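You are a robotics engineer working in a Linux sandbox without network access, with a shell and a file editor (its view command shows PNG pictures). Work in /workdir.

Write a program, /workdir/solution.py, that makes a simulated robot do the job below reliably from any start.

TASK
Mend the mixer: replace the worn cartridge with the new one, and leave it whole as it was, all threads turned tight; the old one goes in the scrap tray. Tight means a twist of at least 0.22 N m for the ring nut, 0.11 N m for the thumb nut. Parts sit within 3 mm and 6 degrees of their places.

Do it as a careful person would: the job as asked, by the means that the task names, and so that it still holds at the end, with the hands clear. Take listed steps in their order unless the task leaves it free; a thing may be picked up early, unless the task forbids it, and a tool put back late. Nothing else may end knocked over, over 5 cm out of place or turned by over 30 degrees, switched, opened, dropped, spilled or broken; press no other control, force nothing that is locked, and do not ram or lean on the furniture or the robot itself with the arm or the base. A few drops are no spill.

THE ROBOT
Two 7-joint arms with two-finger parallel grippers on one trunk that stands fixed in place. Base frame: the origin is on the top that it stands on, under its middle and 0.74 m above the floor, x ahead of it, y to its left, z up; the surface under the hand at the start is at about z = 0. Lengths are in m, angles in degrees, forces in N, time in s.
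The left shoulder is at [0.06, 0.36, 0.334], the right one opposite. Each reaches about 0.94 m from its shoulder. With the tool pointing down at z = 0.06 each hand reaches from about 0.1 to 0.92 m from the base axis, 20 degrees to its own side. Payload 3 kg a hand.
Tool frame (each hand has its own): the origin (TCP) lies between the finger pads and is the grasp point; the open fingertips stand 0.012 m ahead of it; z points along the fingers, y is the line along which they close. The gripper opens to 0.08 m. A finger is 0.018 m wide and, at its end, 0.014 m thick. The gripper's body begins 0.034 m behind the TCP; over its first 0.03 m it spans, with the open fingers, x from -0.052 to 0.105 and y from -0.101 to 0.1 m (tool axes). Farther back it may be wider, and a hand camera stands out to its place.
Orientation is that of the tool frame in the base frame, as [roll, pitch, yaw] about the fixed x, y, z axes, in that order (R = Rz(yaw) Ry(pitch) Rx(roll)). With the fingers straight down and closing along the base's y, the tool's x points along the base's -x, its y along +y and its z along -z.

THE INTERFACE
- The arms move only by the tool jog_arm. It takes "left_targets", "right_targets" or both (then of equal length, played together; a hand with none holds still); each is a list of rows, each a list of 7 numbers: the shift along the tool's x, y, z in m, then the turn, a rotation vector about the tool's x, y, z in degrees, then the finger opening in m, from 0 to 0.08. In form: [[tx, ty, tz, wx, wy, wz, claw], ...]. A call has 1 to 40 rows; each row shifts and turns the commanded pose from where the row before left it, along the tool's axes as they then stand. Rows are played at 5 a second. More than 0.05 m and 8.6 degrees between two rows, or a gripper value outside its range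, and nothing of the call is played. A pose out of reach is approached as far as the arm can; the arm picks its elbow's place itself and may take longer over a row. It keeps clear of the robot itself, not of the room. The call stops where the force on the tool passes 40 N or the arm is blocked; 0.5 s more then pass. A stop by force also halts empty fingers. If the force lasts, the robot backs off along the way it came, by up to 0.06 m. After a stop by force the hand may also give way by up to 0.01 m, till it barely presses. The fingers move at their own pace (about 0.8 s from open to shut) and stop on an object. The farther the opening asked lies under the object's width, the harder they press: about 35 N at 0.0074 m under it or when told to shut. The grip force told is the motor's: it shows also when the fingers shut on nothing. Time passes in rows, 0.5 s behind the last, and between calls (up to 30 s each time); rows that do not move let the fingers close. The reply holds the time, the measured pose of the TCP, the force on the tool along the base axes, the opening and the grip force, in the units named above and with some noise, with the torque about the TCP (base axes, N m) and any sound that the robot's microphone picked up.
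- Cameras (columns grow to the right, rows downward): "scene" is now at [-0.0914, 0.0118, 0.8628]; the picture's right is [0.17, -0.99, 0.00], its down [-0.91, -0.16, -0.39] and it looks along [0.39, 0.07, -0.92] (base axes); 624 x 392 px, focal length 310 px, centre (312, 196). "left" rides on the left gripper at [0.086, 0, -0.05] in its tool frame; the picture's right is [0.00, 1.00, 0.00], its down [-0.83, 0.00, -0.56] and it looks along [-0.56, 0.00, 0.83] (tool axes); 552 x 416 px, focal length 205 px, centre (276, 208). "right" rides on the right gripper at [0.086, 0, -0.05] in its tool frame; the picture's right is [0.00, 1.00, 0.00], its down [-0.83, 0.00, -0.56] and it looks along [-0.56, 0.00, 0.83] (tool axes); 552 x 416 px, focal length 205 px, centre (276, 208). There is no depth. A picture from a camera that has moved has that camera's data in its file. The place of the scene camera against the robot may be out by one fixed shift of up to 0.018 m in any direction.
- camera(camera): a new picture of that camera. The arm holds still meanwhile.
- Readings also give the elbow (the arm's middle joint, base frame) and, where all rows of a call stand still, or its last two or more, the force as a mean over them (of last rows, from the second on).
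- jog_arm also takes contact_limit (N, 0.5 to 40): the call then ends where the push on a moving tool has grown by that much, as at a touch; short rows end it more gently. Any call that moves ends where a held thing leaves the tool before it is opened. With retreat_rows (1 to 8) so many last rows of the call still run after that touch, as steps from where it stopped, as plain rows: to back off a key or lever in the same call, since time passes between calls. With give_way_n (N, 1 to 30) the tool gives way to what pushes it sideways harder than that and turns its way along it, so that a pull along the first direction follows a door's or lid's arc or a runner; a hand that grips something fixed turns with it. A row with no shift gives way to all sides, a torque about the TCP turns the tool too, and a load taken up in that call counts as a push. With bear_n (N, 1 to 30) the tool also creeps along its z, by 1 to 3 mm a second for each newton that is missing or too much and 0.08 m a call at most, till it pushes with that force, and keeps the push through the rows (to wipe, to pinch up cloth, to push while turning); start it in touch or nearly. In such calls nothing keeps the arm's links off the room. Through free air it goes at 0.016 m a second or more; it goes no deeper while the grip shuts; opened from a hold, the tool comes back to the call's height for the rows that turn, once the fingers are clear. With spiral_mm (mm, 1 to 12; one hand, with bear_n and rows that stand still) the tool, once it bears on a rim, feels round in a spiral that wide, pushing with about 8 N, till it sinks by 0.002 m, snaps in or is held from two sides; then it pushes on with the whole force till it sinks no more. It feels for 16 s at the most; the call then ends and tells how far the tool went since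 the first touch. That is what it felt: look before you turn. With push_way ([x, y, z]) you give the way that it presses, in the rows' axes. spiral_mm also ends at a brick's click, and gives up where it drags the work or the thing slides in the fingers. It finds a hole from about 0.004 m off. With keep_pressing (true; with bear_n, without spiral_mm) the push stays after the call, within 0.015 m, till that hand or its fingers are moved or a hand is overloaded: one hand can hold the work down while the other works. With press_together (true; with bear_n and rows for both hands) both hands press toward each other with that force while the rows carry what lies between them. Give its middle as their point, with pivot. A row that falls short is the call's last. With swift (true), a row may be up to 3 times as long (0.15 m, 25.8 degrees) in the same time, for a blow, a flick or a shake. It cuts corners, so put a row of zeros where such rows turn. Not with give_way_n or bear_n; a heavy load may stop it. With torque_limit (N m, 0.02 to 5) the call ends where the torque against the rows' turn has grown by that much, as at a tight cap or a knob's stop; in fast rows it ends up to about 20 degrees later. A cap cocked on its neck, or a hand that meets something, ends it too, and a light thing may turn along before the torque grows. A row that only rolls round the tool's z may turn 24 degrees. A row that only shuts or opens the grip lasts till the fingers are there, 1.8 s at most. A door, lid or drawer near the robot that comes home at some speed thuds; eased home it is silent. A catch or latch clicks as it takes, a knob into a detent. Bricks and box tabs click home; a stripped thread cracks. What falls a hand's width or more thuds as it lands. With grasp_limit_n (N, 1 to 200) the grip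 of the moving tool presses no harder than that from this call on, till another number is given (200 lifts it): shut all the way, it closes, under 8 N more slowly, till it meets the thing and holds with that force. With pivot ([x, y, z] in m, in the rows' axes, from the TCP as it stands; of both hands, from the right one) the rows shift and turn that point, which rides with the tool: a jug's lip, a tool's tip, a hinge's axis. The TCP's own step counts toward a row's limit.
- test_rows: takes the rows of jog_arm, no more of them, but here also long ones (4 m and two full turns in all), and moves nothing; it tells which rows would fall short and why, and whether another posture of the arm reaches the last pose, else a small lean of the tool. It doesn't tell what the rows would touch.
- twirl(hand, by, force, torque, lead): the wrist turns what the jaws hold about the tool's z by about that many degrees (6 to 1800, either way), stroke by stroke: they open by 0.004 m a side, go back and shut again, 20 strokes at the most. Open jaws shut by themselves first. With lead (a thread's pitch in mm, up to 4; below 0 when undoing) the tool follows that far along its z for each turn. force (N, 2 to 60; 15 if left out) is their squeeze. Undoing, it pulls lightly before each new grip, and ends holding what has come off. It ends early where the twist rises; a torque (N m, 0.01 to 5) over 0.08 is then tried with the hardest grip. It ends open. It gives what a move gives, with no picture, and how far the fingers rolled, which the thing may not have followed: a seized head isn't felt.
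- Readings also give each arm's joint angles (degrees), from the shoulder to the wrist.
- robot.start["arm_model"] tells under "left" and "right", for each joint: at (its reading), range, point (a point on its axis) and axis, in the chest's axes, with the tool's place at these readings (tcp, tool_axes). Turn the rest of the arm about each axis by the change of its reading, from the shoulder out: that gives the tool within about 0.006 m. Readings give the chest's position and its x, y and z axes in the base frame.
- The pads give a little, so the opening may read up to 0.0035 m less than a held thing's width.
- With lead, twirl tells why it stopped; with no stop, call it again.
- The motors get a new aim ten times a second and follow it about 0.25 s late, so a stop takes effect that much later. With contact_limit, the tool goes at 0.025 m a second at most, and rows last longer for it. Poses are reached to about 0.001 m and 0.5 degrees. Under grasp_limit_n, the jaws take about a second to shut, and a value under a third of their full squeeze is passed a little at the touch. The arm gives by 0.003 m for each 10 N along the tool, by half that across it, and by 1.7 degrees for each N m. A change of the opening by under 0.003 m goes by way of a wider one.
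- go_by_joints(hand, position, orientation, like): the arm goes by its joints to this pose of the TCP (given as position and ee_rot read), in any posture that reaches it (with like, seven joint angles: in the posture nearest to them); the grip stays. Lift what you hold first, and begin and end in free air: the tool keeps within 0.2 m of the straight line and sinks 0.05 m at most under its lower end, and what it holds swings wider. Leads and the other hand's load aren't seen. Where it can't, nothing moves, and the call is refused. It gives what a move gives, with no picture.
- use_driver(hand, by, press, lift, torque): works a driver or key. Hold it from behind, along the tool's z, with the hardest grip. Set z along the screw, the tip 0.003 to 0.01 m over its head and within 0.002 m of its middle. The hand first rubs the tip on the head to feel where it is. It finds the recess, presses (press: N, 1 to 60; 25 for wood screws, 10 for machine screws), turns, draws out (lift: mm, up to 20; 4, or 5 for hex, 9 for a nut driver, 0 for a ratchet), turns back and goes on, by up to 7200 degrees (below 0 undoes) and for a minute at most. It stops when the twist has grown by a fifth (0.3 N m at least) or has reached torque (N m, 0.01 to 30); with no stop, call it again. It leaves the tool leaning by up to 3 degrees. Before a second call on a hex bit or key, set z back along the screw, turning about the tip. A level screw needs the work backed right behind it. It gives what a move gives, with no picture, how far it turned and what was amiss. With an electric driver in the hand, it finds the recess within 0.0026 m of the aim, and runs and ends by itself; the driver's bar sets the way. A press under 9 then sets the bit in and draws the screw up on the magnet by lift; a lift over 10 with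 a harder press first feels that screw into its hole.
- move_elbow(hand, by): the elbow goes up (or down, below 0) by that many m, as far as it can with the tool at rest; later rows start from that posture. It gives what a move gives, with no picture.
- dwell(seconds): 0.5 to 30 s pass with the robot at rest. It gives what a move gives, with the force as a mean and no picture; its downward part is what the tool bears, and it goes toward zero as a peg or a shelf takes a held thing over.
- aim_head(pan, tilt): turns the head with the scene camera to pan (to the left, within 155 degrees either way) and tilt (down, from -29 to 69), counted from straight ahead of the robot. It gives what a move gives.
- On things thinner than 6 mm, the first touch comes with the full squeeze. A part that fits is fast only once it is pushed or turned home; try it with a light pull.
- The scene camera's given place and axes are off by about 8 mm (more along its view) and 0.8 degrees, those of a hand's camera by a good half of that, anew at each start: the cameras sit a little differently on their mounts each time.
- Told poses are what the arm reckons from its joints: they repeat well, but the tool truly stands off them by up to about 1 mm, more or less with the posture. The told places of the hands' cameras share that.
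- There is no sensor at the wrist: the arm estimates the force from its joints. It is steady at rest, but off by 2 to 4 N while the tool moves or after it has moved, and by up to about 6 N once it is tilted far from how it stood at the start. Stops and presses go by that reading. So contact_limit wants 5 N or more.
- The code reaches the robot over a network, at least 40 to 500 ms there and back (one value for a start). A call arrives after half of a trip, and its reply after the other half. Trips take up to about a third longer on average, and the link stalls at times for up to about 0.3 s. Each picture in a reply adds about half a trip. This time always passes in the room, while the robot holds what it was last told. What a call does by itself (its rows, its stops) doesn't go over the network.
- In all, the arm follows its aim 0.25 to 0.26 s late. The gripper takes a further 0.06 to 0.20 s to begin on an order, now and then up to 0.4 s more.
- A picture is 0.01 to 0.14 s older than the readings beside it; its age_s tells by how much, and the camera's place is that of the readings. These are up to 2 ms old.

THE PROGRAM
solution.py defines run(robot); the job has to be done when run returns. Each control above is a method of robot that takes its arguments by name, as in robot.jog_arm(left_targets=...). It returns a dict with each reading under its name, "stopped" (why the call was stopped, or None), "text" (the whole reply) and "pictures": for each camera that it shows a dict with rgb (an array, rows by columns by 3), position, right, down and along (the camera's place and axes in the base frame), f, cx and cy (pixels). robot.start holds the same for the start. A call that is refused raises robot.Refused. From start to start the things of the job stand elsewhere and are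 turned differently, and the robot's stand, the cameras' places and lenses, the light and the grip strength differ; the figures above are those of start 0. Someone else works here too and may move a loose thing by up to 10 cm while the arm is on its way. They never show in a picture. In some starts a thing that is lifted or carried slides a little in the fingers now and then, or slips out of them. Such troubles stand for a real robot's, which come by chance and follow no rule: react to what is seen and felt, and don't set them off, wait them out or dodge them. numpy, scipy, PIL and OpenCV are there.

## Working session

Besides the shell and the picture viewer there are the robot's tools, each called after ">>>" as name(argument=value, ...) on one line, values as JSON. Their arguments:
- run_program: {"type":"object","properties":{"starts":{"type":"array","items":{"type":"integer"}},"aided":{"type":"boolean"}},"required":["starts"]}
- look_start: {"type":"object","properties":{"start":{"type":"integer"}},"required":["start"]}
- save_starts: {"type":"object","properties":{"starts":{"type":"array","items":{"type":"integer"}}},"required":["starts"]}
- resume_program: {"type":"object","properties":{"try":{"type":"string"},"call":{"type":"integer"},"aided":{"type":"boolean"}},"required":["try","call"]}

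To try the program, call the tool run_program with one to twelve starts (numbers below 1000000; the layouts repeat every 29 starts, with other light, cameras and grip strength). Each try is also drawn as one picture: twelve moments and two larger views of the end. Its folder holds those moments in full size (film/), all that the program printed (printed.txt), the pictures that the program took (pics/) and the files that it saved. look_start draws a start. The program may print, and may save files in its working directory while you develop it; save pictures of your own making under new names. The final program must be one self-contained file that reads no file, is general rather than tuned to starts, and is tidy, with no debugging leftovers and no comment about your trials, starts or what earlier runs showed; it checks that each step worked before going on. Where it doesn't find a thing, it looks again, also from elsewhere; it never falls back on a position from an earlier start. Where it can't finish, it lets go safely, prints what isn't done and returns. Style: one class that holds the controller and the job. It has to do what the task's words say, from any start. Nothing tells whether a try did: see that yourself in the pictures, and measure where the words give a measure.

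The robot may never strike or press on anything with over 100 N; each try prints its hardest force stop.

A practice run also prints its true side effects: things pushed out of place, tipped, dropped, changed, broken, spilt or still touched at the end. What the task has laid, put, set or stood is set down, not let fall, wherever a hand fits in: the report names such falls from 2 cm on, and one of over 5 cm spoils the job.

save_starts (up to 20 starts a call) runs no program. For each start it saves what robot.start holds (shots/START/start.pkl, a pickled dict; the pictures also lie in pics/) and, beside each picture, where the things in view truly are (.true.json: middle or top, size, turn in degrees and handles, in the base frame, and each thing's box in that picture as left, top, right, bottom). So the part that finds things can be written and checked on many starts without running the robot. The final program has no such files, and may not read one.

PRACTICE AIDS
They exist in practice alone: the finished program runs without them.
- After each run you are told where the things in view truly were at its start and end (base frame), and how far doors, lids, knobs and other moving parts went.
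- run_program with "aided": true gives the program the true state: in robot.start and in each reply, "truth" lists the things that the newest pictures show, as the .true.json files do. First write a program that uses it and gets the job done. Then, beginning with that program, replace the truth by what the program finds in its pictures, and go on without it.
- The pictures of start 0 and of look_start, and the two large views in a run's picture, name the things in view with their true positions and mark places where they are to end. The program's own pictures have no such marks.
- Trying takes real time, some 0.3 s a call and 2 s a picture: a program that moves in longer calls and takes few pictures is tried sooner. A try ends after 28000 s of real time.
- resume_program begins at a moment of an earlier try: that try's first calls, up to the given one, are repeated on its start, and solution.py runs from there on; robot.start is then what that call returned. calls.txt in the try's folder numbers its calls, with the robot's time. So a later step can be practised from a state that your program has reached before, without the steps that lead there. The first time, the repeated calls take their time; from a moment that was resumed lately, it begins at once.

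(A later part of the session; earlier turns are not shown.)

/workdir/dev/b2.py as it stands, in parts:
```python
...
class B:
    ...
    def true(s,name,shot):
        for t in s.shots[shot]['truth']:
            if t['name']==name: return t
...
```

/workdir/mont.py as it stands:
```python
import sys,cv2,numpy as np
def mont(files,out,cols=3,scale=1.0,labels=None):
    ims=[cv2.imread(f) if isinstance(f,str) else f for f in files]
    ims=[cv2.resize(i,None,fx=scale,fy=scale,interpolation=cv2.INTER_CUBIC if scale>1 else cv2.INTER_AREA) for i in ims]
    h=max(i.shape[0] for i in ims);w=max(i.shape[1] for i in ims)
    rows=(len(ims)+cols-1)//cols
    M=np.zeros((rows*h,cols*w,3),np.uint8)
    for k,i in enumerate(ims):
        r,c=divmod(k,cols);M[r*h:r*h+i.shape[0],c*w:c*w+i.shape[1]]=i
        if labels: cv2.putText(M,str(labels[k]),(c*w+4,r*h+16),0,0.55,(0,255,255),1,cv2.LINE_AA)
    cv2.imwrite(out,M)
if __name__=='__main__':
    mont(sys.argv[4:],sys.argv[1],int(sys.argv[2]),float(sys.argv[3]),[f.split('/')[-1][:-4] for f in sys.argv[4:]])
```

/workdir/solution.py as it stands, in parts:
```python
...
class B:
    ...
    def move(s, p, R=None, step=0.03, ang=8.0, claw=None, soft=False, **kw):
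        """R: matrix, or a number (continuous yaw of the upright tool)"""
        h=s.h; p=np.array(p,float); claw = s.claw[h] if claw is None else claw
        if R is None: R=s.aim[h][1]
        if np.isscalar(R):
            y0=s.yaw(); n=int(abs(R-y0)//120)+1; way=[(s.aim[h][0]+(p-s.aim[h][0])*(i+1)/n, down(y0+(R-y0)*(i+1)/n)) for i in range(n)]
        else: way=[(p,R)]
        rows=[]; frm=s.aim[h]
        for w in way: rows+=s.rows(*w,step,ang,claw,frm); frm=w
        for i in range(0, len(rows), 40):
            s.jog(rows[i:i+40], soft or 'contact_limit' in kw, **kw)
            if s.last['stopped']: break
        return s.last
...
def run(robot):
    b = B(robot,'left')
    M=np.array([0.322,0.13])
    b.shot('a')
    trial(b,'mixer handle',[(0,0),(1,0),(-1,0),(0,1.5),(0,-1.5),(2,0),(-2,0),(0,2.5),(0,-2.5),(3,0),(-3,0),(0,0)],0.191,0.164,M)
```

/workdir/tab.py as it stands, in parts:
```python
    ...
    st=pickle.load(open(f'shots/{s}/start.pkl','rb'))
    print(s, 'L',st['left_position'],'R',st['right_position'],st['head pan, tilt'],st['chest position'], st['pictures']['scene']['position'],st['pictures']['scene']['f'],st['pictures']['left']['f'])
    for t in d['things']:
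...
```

>>> resume_program(try="runs/015_start0", call=257, aided=true)

```text
start 0: the program ran to its end; ended at 797 s after 49 calls; force stops 0; side effects: mx lever is still touched; picture: runs/017_start0/film.png
truly, at the start (base frame, m): new cartridge middle [0.257, 0.005, 0.04], turned 62.0 degrees; dome cover middle [0.322, 0.13, 0.123], turned -90.0 degrees; mixer handle middle [0.289, 0.13, 0.156], turned -90.0 degrees; thumb nut middle [0.322, 0.13, 0.174], turned -90.0 degrees; scrap top [0.264, -0.135, 0.004], turned -78.0 degrees; leaflet middle [0.569, 0.02, 0.133], turned -82.0 degrees; scrap tray middle [0.264, -0.135, 0.014], turned -78.0 degrees
truly, at the end (base frame, m): mixer handle middle [0.289, 0.129, 0.2], turned -90.0 degrees; thumb nut middle [0.42, 0.329, 0.009], turned -88.0 degrees; worn cartridge middle [0.263, -0.133, 0.044], turned -90.0 degrees; scrap top [0.264, -0.135, 0.004], turned -78.0 degrees; leaflet middle [0.569, 0.02, 0.133], turned -82.0 degrees; scrap tray middle [0.264, -0.135, 0.014], turned -78.0 degrees
(0, 0) [0.3218, 0.1302, 0.1642] [-0.2, -1.5, 0.2] False ([0.289, 0.13, 0.163], 1, [0.149, 0.177]) None
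(1, 0) [0.3219, 0.1301, 0.1764] [-0.1, -1.0, 1.6] True ([0.289, 0.13, 0.175], 1, [0.161, 0.189]) None
(-1, 0) [0.3212, 0.1299, 0.1648] [-0.6, 0.0, 1.4] False ([0.288, 0.129, 0.163], 1, [0.15, 0.177]) None
(0, 1.5) [0.3214, 0.1307, 0.1759] [-0.7, -3.8, 0.2] True ([0.288, 0.13, 0.174], 1, [0.161, 0.188]) None
(0, -1.5) [0.3217, 0.1293, 0.1652] [-1.2, 1.7, 1.9] False ([0.289, 0.129, 0.164], 1, [0.15, 0.178]) None
(2, 0) [0.3228, 0.1302, 0.1824] [0.1, -1.1, 0.9] True ([0.29, 0.13, 0.181], 1, [0.167, 0.194]) None
(-2, 0) [0.3207, 0.13, 0.1659] [2.6, 0.8, 1.5] False ([0.288, 0.129, 0.164], 1, [0.15, 0.178]) None
(0, 2.5) [0.3216, 0.1315, 0.1824] [0.5, -2.4, -0.3] True ([0.289, 0.131, 0.181], 1, [0.167, 0.195]) None
(0, -2.5) [0.3216, 0.1286, 0.1799] [-3.1, 2.1, 0.1] True ([0.289, 0.128, 0.178], 1, [0.165, 0.192]) None
(3, 0) [0.3246, 0.13, 0.1866] [-0.4, -0.9, 0.6] True ([0.292, 0.13, 0.185], 1, [0.171, 0.199]) None
(-3, 0) [0.32, 0.1299, 0.1813] [1.2, 0.7, 0.5] True ([0.287, 0.13, 0.18], 1, [0.166, 0.194]) None
(0, 0) [0.3217, 0.1303, 0.1643] [-0.5, -0.3, -0.3] False ([0.289, 0.13, 0.163], 1, [0.149, 0.177]) None
```

```bash
cd /workdir; sed -i "s/    trial(b,'mixer handle'.*/    trial(b,'thumb nut',[(0,0),(1,0),(-1,0),(0,1.5),(0,-1.5),(2,0),(-2,0),(0,2.5),(0,-2.5),(3,0),(-3,0),(0,0)],0.193,0.178,M)/" solution.py
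```

```text
(no output)
```

>>> resume_program(try="runs/015_start0", call=276, aided=true)

```text
start 0: the program ran to its end; ended at 810 s after 49 calls; force stops 0; side effects: mx finial is still touched; picture: runs/018_start0/film.png
truly, at the start (base frame, m): new cartridge middle [0.257, 0.005, 0.04], turned 62.0 degrees; dome cover middle [0.322, 0.13, 0.123], turned -90.0 degrees; mixer handle middle [0.289, 0.13, 0.156], turned -90.0 degrees; thumb nut middle [0.322, 0.13, 0.174], turned -90.0 degrees; scrap top [0.264, -0.135, 0.004], turned -78.0 degrees; leaflet middle [0.569, 0.02, 0.133], turned -82.0 degrees; scrap tray middle [0.264, -0.135, 0.014], turned -78.0 degrees
truly, at the end (base frame, m): new cartridge middle [0.322, 0.13, 0.133], turned 62.0 degrees; dome cover middle [0.322, 0.13, 0.123], turned -90.0 degrees; mixer handle middle [0.289, 0.13, 0.156], turned -90.0 degrees; thumb nut middle [0.324, 0.13, 0.195], turned -76.0 degrees; worn cartridge middle [0.263, -0.133, 0.044], turned -90.0 degrees; scrap top [0.264, -0.135, 0.004], turned -78.0 degrees; leaflet middle [0.569, 0.02, 0.133], turned -82.0 degrees; scrap tray middle [0.264, -0.135, 0.014], turned -78.0 degrees
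(0, 0) [0.3218, 0.13, 0.183] [-0.1, -0.9, 2.3] True ([0.322, 0.13, 0.177], 0, [0.168, 0.185]) None
(1, 0) [0.3234, 0.13, 0.1833] [-0.7, 0.5, 1.2] True ([0.322, 0.13, 0.177], 0, [0.168, 0.185]) None
(-1, 0) [0.3219, 0.13, 0.1838] [-1.2, 0.1, 1.7] True ([0.322, 0.13, 0.177], 0, [0.168, 0.185]) None
(0, 1.5) [0.322, 0.1302, 0.1837] [0.9, -3.3, 2.5] True ([0.322, 0.13, 0.177], 0, [0.168, 0.185]) None
(0, -1.5) [0.3222, 0.1284, 0.1875] [-2.3, -0.4, 1.3] True ([0.322, 0.128, 0.18], 0, [0.172, 0.189]) None
(2, 0) [0.3242, 0.1298, 0.1882] [-1.9, 0.6, 2.5] True ([0.324, 0.129, 0.181], 0, [0.173, 0.19]) None
(-2, 0) [0.3208, 0.1299, 0.1843] [-1.7, 0.7, 1.7] True ([0.322, 0.13, 0.177], 0, [0.168, 0.185]) None
(0, 2.5) [0.3219, 0.1315, 0.1884] [-2.0, -0.4, 2.6] True ([0.323, 0.131, 0.181], 0, [0.172, 0.189]) None
(0, -2.5) [0.3223, 0.1272, 0.1888] [-0.5, -0.6, 1.8] True ([0.324, 0.127, 0.181], 0, [0.173, 0.19]) None
(3, 0) [0.3256, 0.1295, 0.1892] [-1.8, -0.4, 1.6] True ([0.327, 0.13, 0.181], 0, [0.173, 0.19]) None
(-3, 0) [0.3198, 0.1301, 0.1846] [-0.5, 0.1, 1.6] True ([0.322, 0.13, 0.177], 0, [0.168, 0.185]) None
(0, 0) [0.322, 0.1294, 0.1889] [-0.7, 0.0, 1.4] True ([0.324, 0.129, 0.181], 0, [0.173, 0.19]) None
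```

```bash
cd /workdir; sed -i "s/    trial(b,'thumb nut'.*/    trial(b,'new cartridge',[(0,0),(1,0),(-1,0),(0,1.5),(0,-1.5),(2,0),(-2,0),(0,2.5),(0,-2.5),(3,0),(-3,0),(0,0)],0.178,0.158,M)/; s/B(robot,'left')/B(robot)/" solution.py
```

```text
(no output)
```

>>> resume_program(try="runs/011_start0", call=195, aided=true)

```text
start 0: the program ran to its end; ended at 586 s after 49 calls; force stops 0; side effects: mx new is still touched; picture: runs/019_start0/film.png
truly, at the start (base frame, m): new cartridge middle [0.257, 0.005, 0.04], turned 62.0 degrees; dome cover middle [0.322, 0.13, 0.123], turned -90.0 degrees; mixer handle middle [0.289, 0.13, 0.156], turned -90.0 degrees; thumb nut middle [0.322, 0.13, 0.174], turned -90.0 degrees; scrap top [0.264, -0.135, 0.004], turned -78.0 degrees; leaflet middle [0.569, 0.02, 0.133], turned -82.0 degrees; scrap tray middle [0.264, -0.135, 0.014], turned -78.0 degrees
truly, at the end (base frame, m): new cartridge middle [0.322, 0.129, 0.171], turned 63.0 degrees; ring nut middle [0.4, -0.02, 0.012], turned 90.0 degrees; dome cover middle [0.3, 0.3, 0.018], turned -89.0 degrees; mixer handle middle [0.347, 0.42, 0.013], turned -90.0 degrees; thumb nut middle [0.42, 0.329, 0.009], turned -88.0 degrees; worn cartridge middle [0.263, -0.133, 0.044], turned -90.0 degrees; scrap top [0.264, -0.135, 0.004], turned -78.0 degrees; leaflet middle [0.569, 0.02, 0.133], turned -82.0 degrees; scrap tray middle [0.264, -0.135, 0.014], turned -78.0 degrees
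(0, 0) [0.3224, 0.1301, 0.1587] [0.0, -0.3, 2.1] False ([0.322, 0.13, 0.142], 1, [0.102, 0.181]) None
(1, 0) [0.3231, 0.1301, 0.1586] [0.8, -0.5, 1.7] False ([0.323, 0.13, 0.142], 1, [0.102, 0.181]) None
(-1, 0) [0.322, 0.1296, 0.1588] [2.8, 1.1, 2.7] False ([0.322, 0.13, 0.142], 0, [0.102, 0.181]) None
(0, 1.5) [0.3228, 0.1308, 0.1713] [1.1, -0.3, 2.4] True ([0.322, 0.131, 0.154], 0, [0.115, 0.194]) None
(0, -1.5) [0.3226, 0.1293, 0.1584] [1.1, 3.2, 2.5] False ([0.322, 0.129, 0.142], 1, [0.102, 0.181]) None
(2, 0) [0.3232, 0.1302, 0.171] [-0.7, -0.8, -0.2] True ([0.323, 0.13, 0.154], 0, [0.114, 0.194]) None
(-2, 0) [0.321, 0.1302, 0.1722] [1.0, -0.6, 1.1] True ([0.32, 0.13, 0.155], 0, [0.116, 0.195]) None
(0, 2.5) [0.3227, 0.1317, 0.1717] [0.1, -0.7, 2.4] True ([0.322, 0.131, 0.155], 1, [0.115, 0.194]) None
(0, -2.5) [0.3227, 0.1282, 0.1719] [-0.5, 1.3, 0.8] True ([0.322, 0.128, 0.155], 0, [0.115, 0.195]) None
(3, 0) [0.3255, 0.13, 0.1731] [-0.5, -0.8, 2.5] True ([0.325, 0.13, 0.156], 0, [0.117, 0.196]) None
(-3, 0) [0.3193, 0.1301, 0.1731] [0.5, 0.0, 1.6] True ([0.319, 0.13, 0.156], 0, [0.117, 0.196]) None
(0, 0) [0.3224, 0.1298, 0.1579] [1.3, -0.3, 2.2] False ([0.322, 0.13, 0.141], 0, [0.102, 0.181]) None
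```

```bash
cd /workdir; cat > ortho.py <<'E'
import pickle,json,numpy as np,cv2
from mont import mont
def ortho(p,z=0,x0=-0.25,x1=0.95,y0=-0.8,y1=1.0,res=0.002):
    X,Y=np.meshgrid(np.arange(x1,x0,-res),np.arange(y1,y0,-res),indexing='ij')
    d=np.stack([X,Y,np.full_like(X,z)],-1)-p['position']
    w=d@p['along']; u=p['cx']+p['f']*(d@p['right'])/w-0.5; v=p['cy']+p['f']*(d@p['down'])/w-0.5
    u[w<=0]=-1
    im=cv2.remap(p['rgb'][:,:,::-1].copy(),u.astype('f4'),v.astype('f4'),cv2.INTER_LINEAR)
    for x in np.arange(np.ceil(x0*10)/10,x1,0.1):
        r=int((x1-x)/res); im[r,::4]=(0,255,255); cv2.putText(im,f'{x:.1f}',(0,r),0,0.4,(0,255,255))
    for y in np.arange(np.ceil(y0*10)/10,y1,0.1):
        c=int((y1-y)/res); im[::4,c]=(0,255,255); cv2.putText(im,f'{y:.1f}',(c,12),0,0.4,(0,255,255))
    return im
if __name__=='__main__':
    ss=[24,20,1,25]
    mont([ortho(pickle.load(open(f'shots/{s}/start.pkl','rb'))['pictures']['scene']) for s in ss],'pics/m1.png',2,1,ss)
E
python3 ortho.py; python3 - <<'E'
import json
for s in range(29):
    d=json.load(open(f'/workdir/shots/{s}/pics/000_scene.true.json'))
    T={t['name']:t for t in d['things']}
    import numpy as np
    m=np.array(T['thumb nut']['centre'][:2]); c=np.array(T['new cartridge']['centre'][:2]); tr=np.array(T['scrap']['top'][:2]); L=np.array(T['leaflet']['centre'][:2]); a=np.radians(T['leaflet']['yaw']+90); n=np.array([np.cos(a),np.sin(a)])
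    sh=np.array([0.06,-0.36])
    print(s,'tray',tr,'d_sh %.2f'%np.linalg.norm(tr-sh),'cart-mixer',np.round(c-m,3),'%.3f'%np.linalg.norm(c-m),'cart-tray %.3f'%np.linalg.norm(c-tr),'leaf-mixer %.3f'%((L-m)@n),'leaf-cart %.3f'%((L-c)@n),'leaf-tray %.3f'%((L-tr)@n))
E
```

```text
0 tray [ 0.264 -0.135] d_sh 0.30 cart-mixer [-0.065 -0.125] 0.141 cart-tray 0.140 leaf-mixer 0.229 leaf-cart 0.311 leaf-tray 0.324
1 tray [ 0.407 -0.203] d_sh 0.38 cart-mixer [-0.057  0.105] 0.119 cart-tray 0.399 leaf-mixer 0.178 leaf-cart 0.222 leaf-tray 0.178
2 tray [ 0.182 -0.03 ] d_sh 0.35 cart-mixer [-0.039 -0.107] 0.114 cart-tray 0.183 leaf-mixer 0.224 leaf-cart 0.274 leaf-tray 0.390
3 tray [ 0.345 -0.16 ] d_sh 0.35 cart-mixer [ 0.101 -0.14 ] 0.173 cart-tray 0.215 leaf-mixer 0.200 leaf-cart 0.072 leaf-tray 0.106
4 tray [ 0.334 -0.072] d_sh 0.40 cart-mixer [-0.103 -0.114] 0.154 cart-tray 0.180 leaf-mixer 0.227 leaf-cart 0.349 leaf-tray 0.259
5 tray [ 0.247 -0.104] d_sh 0.32 cart-mixer [-0.035 -0.107] 0.113 cart-tray 0.199 leaf-mixer 0.227 leaf-cart 0.259 leaf-tray 0.342
6 tray [ 0.251 -0.168] d_sh 0.27 cart-mixer [-0.087  0.078] 0.117 cart-tray 0.328 leaf-mixer 0.268 leaf-cart 0.359 leaf-tray 0.376
7 tray [ 0.267 -0.088] d_sh 0.34 cart-mixer [ 0.067 -0.131] 0.147 cart-tray 0.176 leaf-mixer 0.247 leaf-cart 0.199 leaf-tray 0.374
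8 tray [ 0.176 -0.147] d_sh 0.24 cart-mixer [ 0.102 -0.036] 0.108 cart-tray 0.354 leaf-mixer 0.266 leaf-cart 0.161 leaf-tray 0.438
9 tray [ 0.425 -0.103] d_sh 0.45 cart-mixer [-0.141 -0.091] 0.168 cart-tray 0.282 leaf-mixer 0.262 leaf-cart 0.412 leaf-tray 0.184
10 tray [ 0.237 -0.111] d_sh 0.31 cart-mixer [-0.008 -0.184] 0.184 cart-tray 0.166 leaf-mixer 0.223 leaf-cart 0.224 leaf-tray 0.347
11 tray [ 0.303 -0.16 ] d_sh 0.31 cart-mixer [ 0.012 -0.181] 0.181 cart-tray 0.162 leaf-mixer 0.252 leaf-cart 0.208 leaf-tray 0.211
12 tray [ 0.26  -0.154] d_sh 0.29 cart-mixer [-0.018 -0.19 ] 0.191 cart-tray 0.172 leaf-mixer 0.253 leaf-cart 0.241 leaf-tray 0.312
13 tray [ 0.352 -0.011] d_sh 0.46 cart-mixer [-0.125 -0.139] 0.187 cart-tray 0.186 leaf-mixer 0.233 leaf-cart 0.351 leaf-tray 0.191
14 tray [ 0.414 -0.147] d_sh 0.41 cart-mixer [ 0.04  -0.124] 0.130 cart-tray 0.162 leaf-mixer 0.235 leaf-cart 0.186 leaf-tray 0.124
15 tray [ 0.475 -0.042] d_sh 0.52 cart-mixer [-0.241 -0.108] 0.264 cart-tray 0.381 leaf-mixer 0.239 leaf-cart 0.487 leaf-tray 0.156
16 tray [ 0.379 -0.012] d_sh 0.47 cart-mixer [-0.152 -0.121] 0.194 cart-tray 0.210 leaf-mixer 0.286 leaf-cart 0.425 leaf-tray 0.215
17 tray [ 0.427 -0.19 ] d_sh 0.40 cart-mixer [-0.15  -0.186] 0.239 cart-tray 0.275 leaf-mixer 0.272 leaf-cart 0.460 leaf-tray 0.302
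18 tray [ 0.231 -0.063] d_sh 0.34 cart-mixer [-0.134 -0.074] 0.153 cart-tray 0.169 leaf-mixer 0.210 leaf-cart 0.346 leaf-tray 0.356
19 tray [ 0.208 -0.109] d_sh 0.29 cart-mixer [-0.023 -0.147] 0.149 cart-tray 0.148 leaf-mixer 0.189 leaf-cart 0.199 leaf-tray 0.228
20 tray [ 0.308 -0.191] d_sh 0.30 cart-mixer [-0.21  -0.159] 0.263 cart-tray 0.289 leaf-mixer 0.224 leaf-cart 0.389 leaf-tray 0.148
21 tray [ 0.244 -0.15 ] d_sh 0.28 cart-mixer [-0.017 -0.126] 0.127 cart-tray 0.190 leaf-mixer 0.202 leaf-cart 0.230 leaf-tray 0.354
22 tray [ 0.43  -0.105] d_sh 0.45 cart-mixer [-0.131 -0.163] 0.209 cart-tray 0.190 leaf-mixer 0.272 leaf-cart 0.419 leaf-tray 0.233
23 tray [ 0.414 -0.09 ] d_sh 0.45 cart-mixer [-0.178 -0.169] 0.245 cart-tray 0.242 leaf-mixer 0.238 leaf-cart 0.441 leaf-tray 0.239
24 tray [ 0.326 -0.185] d_sh 0.32 cart-mixer [-0.016  0.11 ] 0.111 cart-tray 0.326 leaf-mixer 0.262 leaf-cart 0.282 leaf-tray 0.251
25 tray [0.242 0.018] d_sh 0.42 cart-mixer [0.083 0.038] 0.091 cart-tray 0.274 leaf-mixer 0.256 leaf-cart 0.179 leaf-tray 0.256
26 tray [ 0.406 -0.296] d_sh 0.35 cart-mixer [ 0.049 -0.206] 0.212 cart-tray 0.171 leaf-mixer 0.263 leaf-cart 0.200 leaf-tray 0.203
27 tray [ 0.382 -0.144] d_sh 0.39 cart-mixer [-0.037 -0.128] 0.133 cart-tray 0.202 leaf-mixer 0.292 leaf-cart 0.338 leaf-tray 0.305
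28 tray [ 0.274 -0.047] d_sh 0.38 cart-mixer [ 0.051 -0.107] 0.119 cart-tray 0.191 leaf-mixer 0.189 leaf-cart 0.134 leaf-tray 0.279Traceback (most recent call last):
  File "/workdir/ortho.py", line 16, in <module>
    mont([ortho(pickle.load(open(f'shots/{s}/start.pkl','rb'))['pictures']['scene']) for s in ss],'pics/m1.png',2,1,ss)
          ~~~~~^^^^^^^^^^^^^^^^^^^^^^^^^^^^^^^^^^^^^^^^^^^^^^^^^^^^^^^^^^^^^^^^^^^^^
  File "/workdir/ortho.py", line 12, in ortho
    c=int((y1-y)/res); im[::4,c]=(0,255,255); cv2.putText(im,f'{y:.1f}',(c,12),0,0.4,(0,255,255))
                       ~~^^^^^^^
IndexError: index 900 is out of bounds for axis 1 with size 900
```

View /workdir/pics/m1.png

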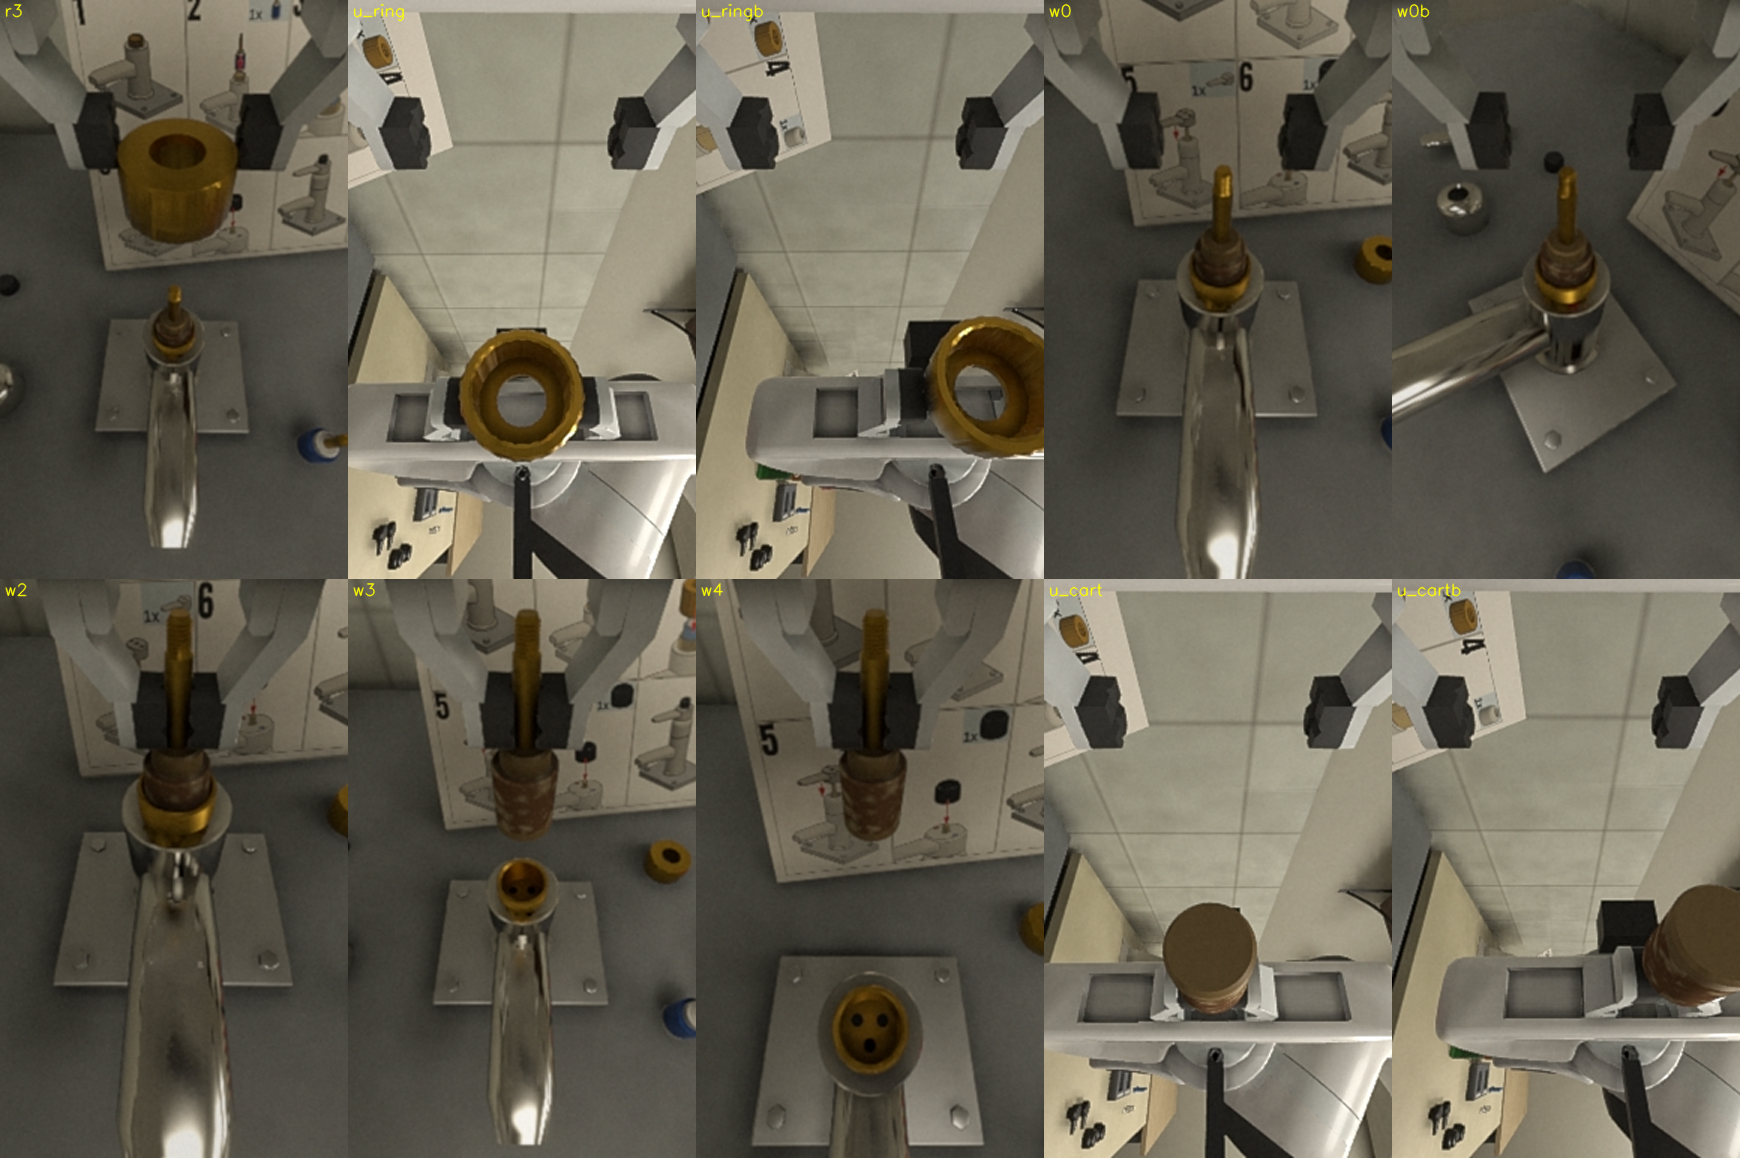

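```bash
cd /workdir; sed -i 's/c=int((y1-y)\/res);/c=min(int((y1-y)\/res),im.shape[1]-1);/; s/r=int((x1-x)\/res);/r=min(int((x1-x)\/res),im.shape[0]-1);/' ortho.py; python3 ortho.py
```

```text
(no output)
```

View /workdir/pics/m1.png

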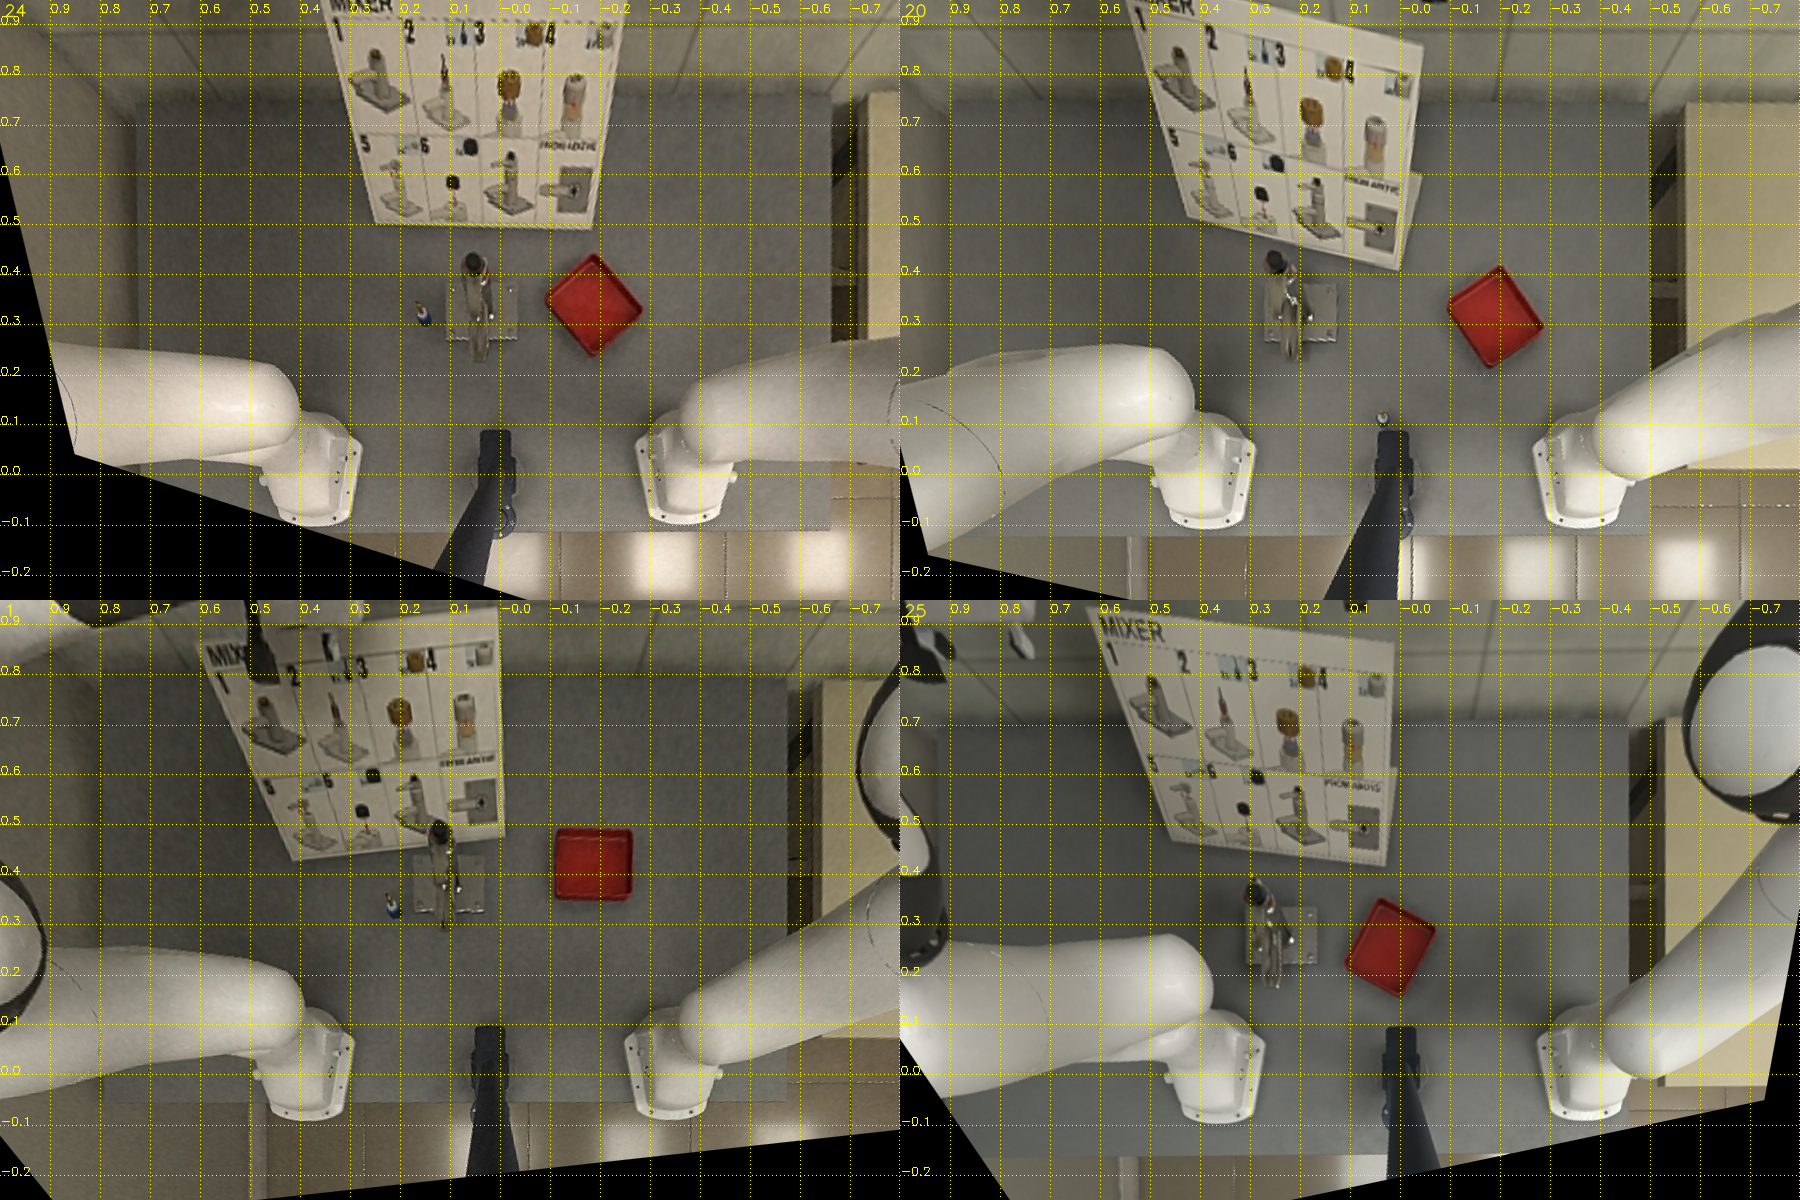

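```bash
cd /workdir; df -h . | tail -1; cat > dev/v1.py <<'E'
import numpy as np, cv2, pickle
from scipy.spatial.transform import Rotation
np.set_printoptions(precision=4, suppress=True, linewidth=200)

SHOULDER = np.array([0.06, -0.36])
PARTS = {
    'thumb nut': dict(seat=0.165, height=0.017, width=0.025, grip=0.0145, mouth=0.173),
    'mixer handle': dict(seat=0.143, height=0.022, width=0.043, grip=0.0145, mouth=0.173),
    'dome cover': dict(seat=0.105, height=0.036, width=0.048, grip=0.0355, mouth=0.173),
    'ring nut': dict(seat=0.1075, height=0.0245, width=0.041, grip=0.028, mouth=0.173),
    'worn cartridge': dict(seat=0.094, height=0.079, width=0.008, grip=0.056, mouth=0.117),
    'new cartridge': dict(seat=0.094, height=0.079, width=0.008, grip=0.056, mouth=0.117),
}
class Trouble(Exception): pass
def upright(yaw):
    return Rotation.from_euler('xyz', [180, 0, 180 + yaw], degrees=True).as_matrix()
def heading(deg):
    return np.array([np.cos(np.radians(deg)), np.sin(np.radians(deg))])
def posts(a, b, radius, top):
    n = int(np.linalg.norm(np.subtract(b, a)) / max(radius, 0.015)) + 2
    return np.c_[np.linspace(a, b, n), np.full(n, radius), np.full(n, top)]

class Job:
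    def __init__(self, robot):
        self.robot = robot; self.now = robot.start
        self.resync(); self.claw = 0.08; self.held = None; self.n = 0
        self.shapes = {'robot': np.array([[0, 0, 0.06, 0.14], [-0.04, 0, 0.035, 0.9], [0.06, 0.36, 0.1, 0.9], [0.06, -0.36, 0.1, 0.3]])}
        self.where = {}; self.seen = {}
    def pose(self):
        return np.array(self.now['right_position']), Rotation.from_euler('xyz', self.now['right_ee_rot'], degrees=True).as_matrix()
    def resync(self):
        self.aim, self.frame = self.pose()
    def natural(self, xy):
        d = np.asarray(xy[:2]) - SHOULDER
        return np.degrees(np.arctan2(d[1], d[0]))
    def yaw(self):
        y = np.degrees(np.arctan2(-self.frame[1, 0], -self.frame[0, 0]))
        return y + 360 * round((self.natural(self.aim) - self.now['right_joint angles'][6] - y) / 360)
    def log(self, tag, j=False):
        l = self.now; h = 'right'
        tr = ''
        for t in l.get('truth') or []:
            if t['name'] == self.held: tr = f"TRUE rel={np.round((np.array(t['centre'])-self.pose()[0])*1000,1)} tilt={t['tilt']} yaw={t['yaw']}"
        print(f"[{tag}] t={l['time_s']} p={l[h+'_position']} e={np.round((self.pose()[0]-self.aim)*1000,1)} F={l[h+'_force']} gap={l[h+'_finger_gap']} gf={l[h+'_gripper_force']} {tr} {l[h+'_joint angles'] if j else ''} {l.get('heard') or ''} {(l['stopped'] or '')[:150]}")
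    def play(self, rows, **kw):
        for i in range(0, len(rows), 40):
            part = [[float(v) for v in r] for r in rows[i:i + 40]]
            self.now = self.robot.jog_arm(right_targets=part, **kw)
            self.claw = part[-1][6]
            for r in part:
                self.aim = self.aim + self.frame @ r[:3]
                self.frame = self.frame @ Rotation.from_rotvec(r[3:6], degrees=True).as_matrix()
            why = self.now['stopped']
            if why and 'contact_limit' in kw and 'row\'s line' in why:
                self.aim[2] = self.pose()[0][2]
                return why
            if why or 'bear_n' in kw:
                self.resync()
                if why: self.log('STOP', True); print(why)
                return why
    def rows(self, way, step=0.03, claw=None):
        p0, R0, out = self.aim, self.frame, []
        for p, R in way:
            turn = Rotation.from_matrix(R0.T @ R).as_rotvec(degrees=True)
            n = int(max(np.linalg.norm(p - p0) / step, np.linalg.norm(turn) / 8)) + 1
            for i in range(n):
                Ri = R0 @ Rotation.from_rotvec(turn * i / n, degrees=True).as_matrix()
                out.append([*Ri.T @ (p - p0) / n, *turn / n, self.claw if claw is None else claw])
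            p0, R0 = p, R
        return out
    def line(self, p, R=None, step=0.03, claw=None, **kw):
        return self.play(self.rows([(np.array(p, float), self.frame if R is None else R)], step, claw), **kw)
    def vert(self, z, step=0.03, **kw):
        return self.line([*self.aim[:2], z], step=step, **kw)
    def jaws(self, claw):
        self.play([[0, 0, 0, 0, 0, 0, claw]])
    def hand(self, xy, yaw, claw):
        half = claw / 2
        own = [[0, y, 0.036, 0.034] for y in (-0.07, -0.035, 0, 0.035, 0.07)]
        own += [[0.086, 0, 0.028, 0.028], [0.05, 0, 0.025, 0.034], [-0.028, 0, 0.028, 0.04], [0, 0, 0.06, 0.1]]
        own += [[0, s * (half + 0.007), 0.012, -0.012] for s in (-1, 1)] + [[0, s * (half + 0.016), 0.016, 0.008] for s in (-1, 1)]
        if self.held:
            part = PARTS[self.held]
            own.append([0, 0, max(part['width'], 0.025) / 2, -part['grip']])
            if self.held == 'mixer handle':
                own += [[x, 0, 0.017, -part['grip']] for x in (0.03, 0.05, 0.073)]
        own = np.array(own)
        own[:, :2] = xy + own[:, :2] @ upright(yaw)[:2, :2].T
        return np.vstack([own, [*(xy - 0.088 * heading(self.natural(xy))), 0.065, 0.14]])
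    def gaps(self, xy, yaw, claw, skip=()):
        own = self.hand(np.asarray(xy), yaw, claw)
        room = np.vstack([v for k, v in self.shapes.items() if k not in skip and k != self.held])
        gap = np.linalg.norm(own[:, None, :2] - room[None, :, :2], axis=2) - own[:, None, 2] - room[None, :, 2]
        return gap, room[None, :, 3] - own[:, None, 3]
    def clearance(self, p, yaw, claw, skip=()):
        gap, floor = self.gaps(p[:2], yaw, claw, skip)
        return np.maximum(gap, 2 * (p[2] - floor)).min()
    def travel(self, p, yaw, claw=None):
        p = np.array(p, float); claw = self.claw if claw is None else claw
        y0 = self.yaw()
        n = int(max(np.linalg.norm(p[:2] - self.aim[:2]) / 0.028, abs(yaw - y0) / 7.9)) + 2
        xys, yaws = np.linspace(self.aim[:2], p[:2], n), np.linspace(y0, yaw, n)
        need = []
        for xy, y in zip(xys, yaws):
            gap, floor = self.gaps(xy, y, max(claw, self.now['right_finger_gap']), ['robot'])
            need.append(max(floor[gap < 0.025].max(initial=0) + 0.014, 0.035 + (PARTS[self.held]['grip'] if self.held else 0.012)))
        need = np.maximum(need[:-1], need[1:])
        level = np.minimum(np.maximum.accumulate(np.r_[self.aim[2], need])[1:], np.maximum.accumulate(np.r_[p[2], need[::-1]])[1:][::-1])
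        way, z = [], self.aim[2]
        for i, h in enumerate(level):
            if abs(h - z) > 1e-4: way.append((np.r_[xys[i], h], upright(yaws[i])))
            way.append((np.r_[xys[i + 1], h], upright(yaws[i + 1]))); z = h
        way.append((p, upright(yaw)))
        why = self.play(self.rows(way, claw=claw))
        if why: raise Trouble(why)
        if np.linalg.norm(self.pose()[0] - p) > 0.004: self.log('SHORT', True); raise Trouble('short')
    def trim(self):
        p, R = self.pose(); want, frame = self.aim, self.frame
        if np.linalg.norm(p - want) > 0.0006 or np.degrees(Rotation.from_matrix(R.T @ frame).magnitude()) > 0.4:
            self.aim = (want + 3 * p) / 4; self.frame = R
            self.line(want, frame)
    def shot(self, name, cam='right'):
        self.now = self.robot.camera(camera=cam)
        p = self.now['pictures'][cam]; self.n += 1
        d = {k: v for k, v in p.items() if k != 'rgb'}
        d.update(png=cv2.imencode('.png', p['rgb'][:, :, ::-1])[1], truth=self.now.get('truth'), held=self.held, read={k: v for k, v in self.now.items() if k not in ('pictures', 'text', 'truth')})
        pickle.dump(d, open(f"v{self.n:03d}_{name.replace(' ', '')}.pkl", 'wb'))
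        for t in self.now.get('truth') or []: self.note(t)
        return p
    def note(self, t):
        name = t['name']; c = np.array(t.get('centre', t.get('top'))); a = t['yaw']
        if name == 'scrap tray' or name == self.held: return
        if name == 'mixer handle':
            c = c + np.r_[0.033 * heading(a + 90), 0]
        old = self.seen.get(name)
        if old is not None and np.linalg.norm(old - c) > 0.004 and (name in self.where): print('MOVED', name, old, c, t['yaw'], t.get('tilt'), 'at', self.now['time_s'])
        self.seen[name] = c
        if name == 'leaflet':
            u, v = heading(a), heading(a + 90)
            self.shapes[name] = np.vstack([posts(c[:2] + s * v - 0.205 * u, c[:2] + s * v + 0.205 * u, 0.008, 0.268 * (1 - abs(s) / 0.105)) for s in np.arange(-0.09, 0.091, 0.015)])
        elif name == 'scrap':
            u, v = heading(a), heading(a + 90)
            self.shapes[name] = np.vstack([posts(c[:2] + s * u - 0.06 * v, c[:2] + s * u + 0.06 * v, 0.018, 0.029) for s in np.linspace(-0.05, 0.05, 5)])
        elif c[2] < 0.06:
            self.place(name, c[:2], a + 90)
        else: return
        self.where[name] = (c[:2], a + 90, t.get('tilt', 0))
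    def place(self, name, xy, yaw):
        part = PARTS[name]
        s = posts(xy, xy, max(part['width'], 0.025) / 2, part['height'] + 0.004)
        if name == 'mixer handle': s = np.vstack([s, posts(xy, xy - 0.073 * heading(yaw), 0.017, 0.027)])
        self.shapes[name] = s
    def mixer_shape(self, top, lever):
        m = self.axis
        s = [posts(m, m, 0.025, top), posts(m, m - [0.115, 0], 0.018, 0.1)] + [posts(m + [x, -0.055], m + [x, 0.055], 0.02, 0.016) for x in (-0.035, 0, 0.035)]
        if lever: s.append(posts(m, m - [0.075, 0], 0.017, 0.17))
        self.shapes['mixer'] = np.vstack(s)
    def opening(self, name): return max(PARTS[name]['width'], 0.014) + 0.02
    def best_yaw(self, p, claw, skip, yaws=None):
        nat = self.natural(p)
        yaws = [y for y in (np.arange(-120, 300, 10) if yaws is None else yaws) if -95 < y - nat < 185]
        score = [min(self.clearance(p, y, claw, skip), 0.03) - 2e-5 * abs(y) for y in yaws]
        return yaws[int(np.argmax(score))], max(score)
    def park_spot(self, name):
        best = None
        self.shapes['later'] = np.array([[*self.where['scrap'][0], 0.05, 0.085]])
        for x in np.arange(0.16, 0.58, 0.02):
            for y in np.arange(-0.32, 0.33, 0.02):
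                xy = np.array([x, y])
                if not 0.34 < np.linalg.norm(xy - SHOULDER) < 0.72: continue
                c = self.clearance(np.r_[xy, min(PARTS[name]['grip'], 0.02)], 0, self.opening(name))
                s = min(c, 0.04) - 0.04 * np.linalg.norm(xy - self.axis) - 0.03 * max(0, y - self.axis[1])
                if best is None or s > best[0]: best = (s, xy, c)
        del self.shapes['later']
        print('park', name, best)
        return best[1]
    def grab(self, name):
        self.jaws(0.0); self.held = name; self.log('grab ' + name)
        if abs(self.now['right_finger_gap'] - PARTS[name]['width'] + 0.001) > 0.0025: raise Trouble('grip')
    def twirl(self, **kw):
        self.now = self.robot.twirl(hand='right', **kw); self.resync()
        self.claw = 0.0 if self.now['right_gripper_force'] > 3 else min(0.08, self.now['right_finger_gap'])
        self.log(f"twirl {self.now.get('fingers rolled')} {self.now.get('strokes')}", True)
        return self.now['stopped'] or ''
    def set_down(self, name, xy, floor=0.0, yaw=0, lean=0):
        g = PARTS[name]['grip'] + floor
        R = upright(yaw)
        if lean:
            a = heading(self.natural(xy) + 90)
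            R = Rotation.from_rotvec(np.r_[a, 0] * lean, degrees=True).as_matrix() @ R
            self.travel([*(xy + 0.05 * heading(self.natural(xy))), g + 0.045], yaw)
            self.line([*xy, g + 0.045], R)
        else:
            self.travel([*xy, g + 0.045], yaw)
        self.shot('down_' + name); self.log('over spot', True)
        self.vert(g + 0.012)
        self.vert(g - 0.01, 0.002, contact_limit=5); self.log('put')
        self.jaws(self.opening(name)); self.held = None; self.where.pop(name, None)
        self.vert(g + 0.045)
        if lean: self.line([*(xy + 0.05 * heading(self.natural(xy))), g + 0.06], upright(yaw))
        self.shot('left_' + name); print('   parked', self.where.get(name), xy)
    def take_off(self, name):
        part = PARTS[name]
        self.travel([*self.axis, 0.205], 0, self.opening(name)); self.trim(); self.shot('on_' + name)
        z = max(part['seat'] + part['grip'], 0.1402)
        self.vert(z + 0.008); self.trim(); self.vert(z, 0.003, contact_limit=8)
        self.grab(name); self.shot('grip_' + name)
        if name == 'thumb nut':
            self.twirl(by=-1500, force=30, lead=-1.0)
        if name == 'ring nut':
            self.twirl(by=-840, force=30, lead=-1.5)
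            self.line([*self.axis, 0.1402], upright(self.yaw()), 0.002, contact_limit=8)
            self.twirl(by=-700, force=30, lead=-1.5)
        self.jaws(0.0)
        self.vert(self.aim[2] + 0.008, 0.002); self.log('pull')
        if self.vert(part['mouth'] + part['grip'] + 0.016, 0.01): raise Trouble('lift')
        self.shot('off_' + name); self.log('lifted')
        self.mixer_shape(0.118 if 'cart' in name else 0.174, name == 'thumb nut')
    def pick(self, name):
        part = PARTS[name]; claw = self.opening(name)
        for k in range(4):
            xy, a, tilt = self.where[name]
            if tilt > 10: raise Trouble('tipped ' + name)
            yaw, c = self.best_yaw(np.r_[xy, part['grip']], claw, [name], [a, a - 360, a + 360] if name == 'mixer handle' else None)
            print('pick', name, xy, yaw, c)
            if k == 0:
                self.travel([*xy, 0.2], yaw, claw); self.shot('far_' + name)
                if np.linalg.norm(self.where[name][0] - xy) > 0.003: continue
            self.travel([*xy, part['height'] + 0.035], yaw, claw); self.trim(); self.shot('near_' + name)
            if np.linalg.norm(self.where[name][0] - xy) < 0.003: break
        self.vert(part['grip'], 0.005, contact_limit=8)
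        self.grab(name); self.shot('grip2_' + name); self.shapes.pop(name); self.where.pop(name)
        if self.vert(part['grip'] + 0.04): raise Trouble('lift')
        self.shot('up_' + name); self.log('lifted')
    def fit(self, name):
        part = PARTS[name]
        self.travel([*self.axis, part['mouth'] + part['grip'] + 0.012], 0); self.trim(); self.shot('over_' + name); self.log('over', True)
        home = part['seat'] + part['grip'] + {'thumb nut': 0.003, 'ring nut': 0.0045}.get(name, 0)
        for k in range(3):
            self.vert(home - 0.003, 0.003, contact_limit=7); self.log('in %.1f' % (1000 * (self.pose()[0][2] - home)))
            if self.pose()[0][2] < home + 0.003: break
            self.play([[0, 0, 0, 0, 0, 0, 0]] * 5, bear_n=10, spiral_mm=3); self.log('spiral'); print(self.now['text'].split('\n')[-3:])
        self.shot('in_' + name)
        if name in ('dome cover', 'mixer handle', 'new cartridge'):
            self.play([[0, 0, 0, 0, 0, 0, 0]] * 4, bear_n=14); self.log('press')
        if name == 'ring nut':
            self.jaws(0.05); self.vert(0.1448)
            self.twirl(by=1300, force=25, torque=0.35, lead=1.5)
        if name == 'thumb nut':
            self.twirl(by=1300, force=20, torque=0.18, lead=1.0)
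        if 'nut' in name:
            self.jaws(0.0); y = self.yaw()
            self.play([[0, 0, 0, 0, 0, 1.5, 0]] * 15, torque_limit=0.4 if name == 'ring nut' else 0.2); print('proof', y - self.yaw())
        self.jaws(self.opening(name)); self.held = None
        self.mixer_shape(0.183 if name == 'thumb nut' else 0.174, name in ('thumb nut', 'mixer handle'))
        self.vert(0.205 if name != 'thumb nut' else 0.215); self.shot('done_' + name)
    def run(self):
        for t in self.now['truth']: self.note(t)
        self.axis = self.seen['thumb nut'][:2]; self.mixer_shape(0.183, True)
        self.now = self.robot.go_by_joints(hand='left', position=[0.36, 0.56, 0.52], orientation=[180, 0, 180], like=[0, -30, -35, 125, -20, 85, -25])
        print(self.now['left_joint angles'], self.now['left_elbow'])
        self.line([0.30, -0.10, 0.36], upright(0)); self.shot('over1')
        self.line([0.30, 0.10, 0.36], upright(0)); self.shot('over2')
        self.line([0.22, 0.05, 0.36], upright(90)); self.line([0.22, 0.05, 0.36], upright(180)); self.shot('over3')
        for yaw, z in ((180, 0.27), (180, 0.21), (90, 0.21), (0, 0.21), (0, 0.27)):
            self.travel([*self.axis, z], yaw); self.shot(f'cal{yaw}')
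        for name in ('thumb nut', 'mixer handle', 'dome cover', 'ring nut'):
            self.take_off(name); self.set_down(name, self.park_spot(name))
            if name == 'thumb nut':
                for yaw, z in ((0, 0.25), (90, 0.2), (180, 0.2)):
                    self.travel([*self.axis, z], yaw); self.shot(f'calb{yaw}')
        self.take_off('worn cartridge')
        xy = self.where['scrap'][0]; d = np.linalg.norm(xy - SHOULDER)
        xy = xy + np.clip(0.32 - d, 0, 0.03) * heading(self.natural(xy)); d = np.linalg.norm(xy - SHOULDER)
        self.set_down('worn cartridge', xy, 0.004, 0, max(0, (0.315 - d) / 0.21 * 57))
        for name in ('new cartridge', 'ring nut', 'dome cover', 'mixer handle', 'thumb nut'):
            self.pick(name); self.fit(name)
        self.vert(0.33); self.shot('end')
def run(robot):
    j = Job(robot)
    try: j.run()
    except Trouble as e:
        print('TROUBLE', e); j.now = robot.dwell(seconds=2); j.resync(); j.held = None
        j.vert(max(j.aim[2], 0.25)); j.shot('trouble'); print(j.now['truth']); j.shot('trouble_scene', 'scene')
E
cp dev/v1.py solution.py
```

```text
/dev/vda        252G  1.7G   80G   2% /
```

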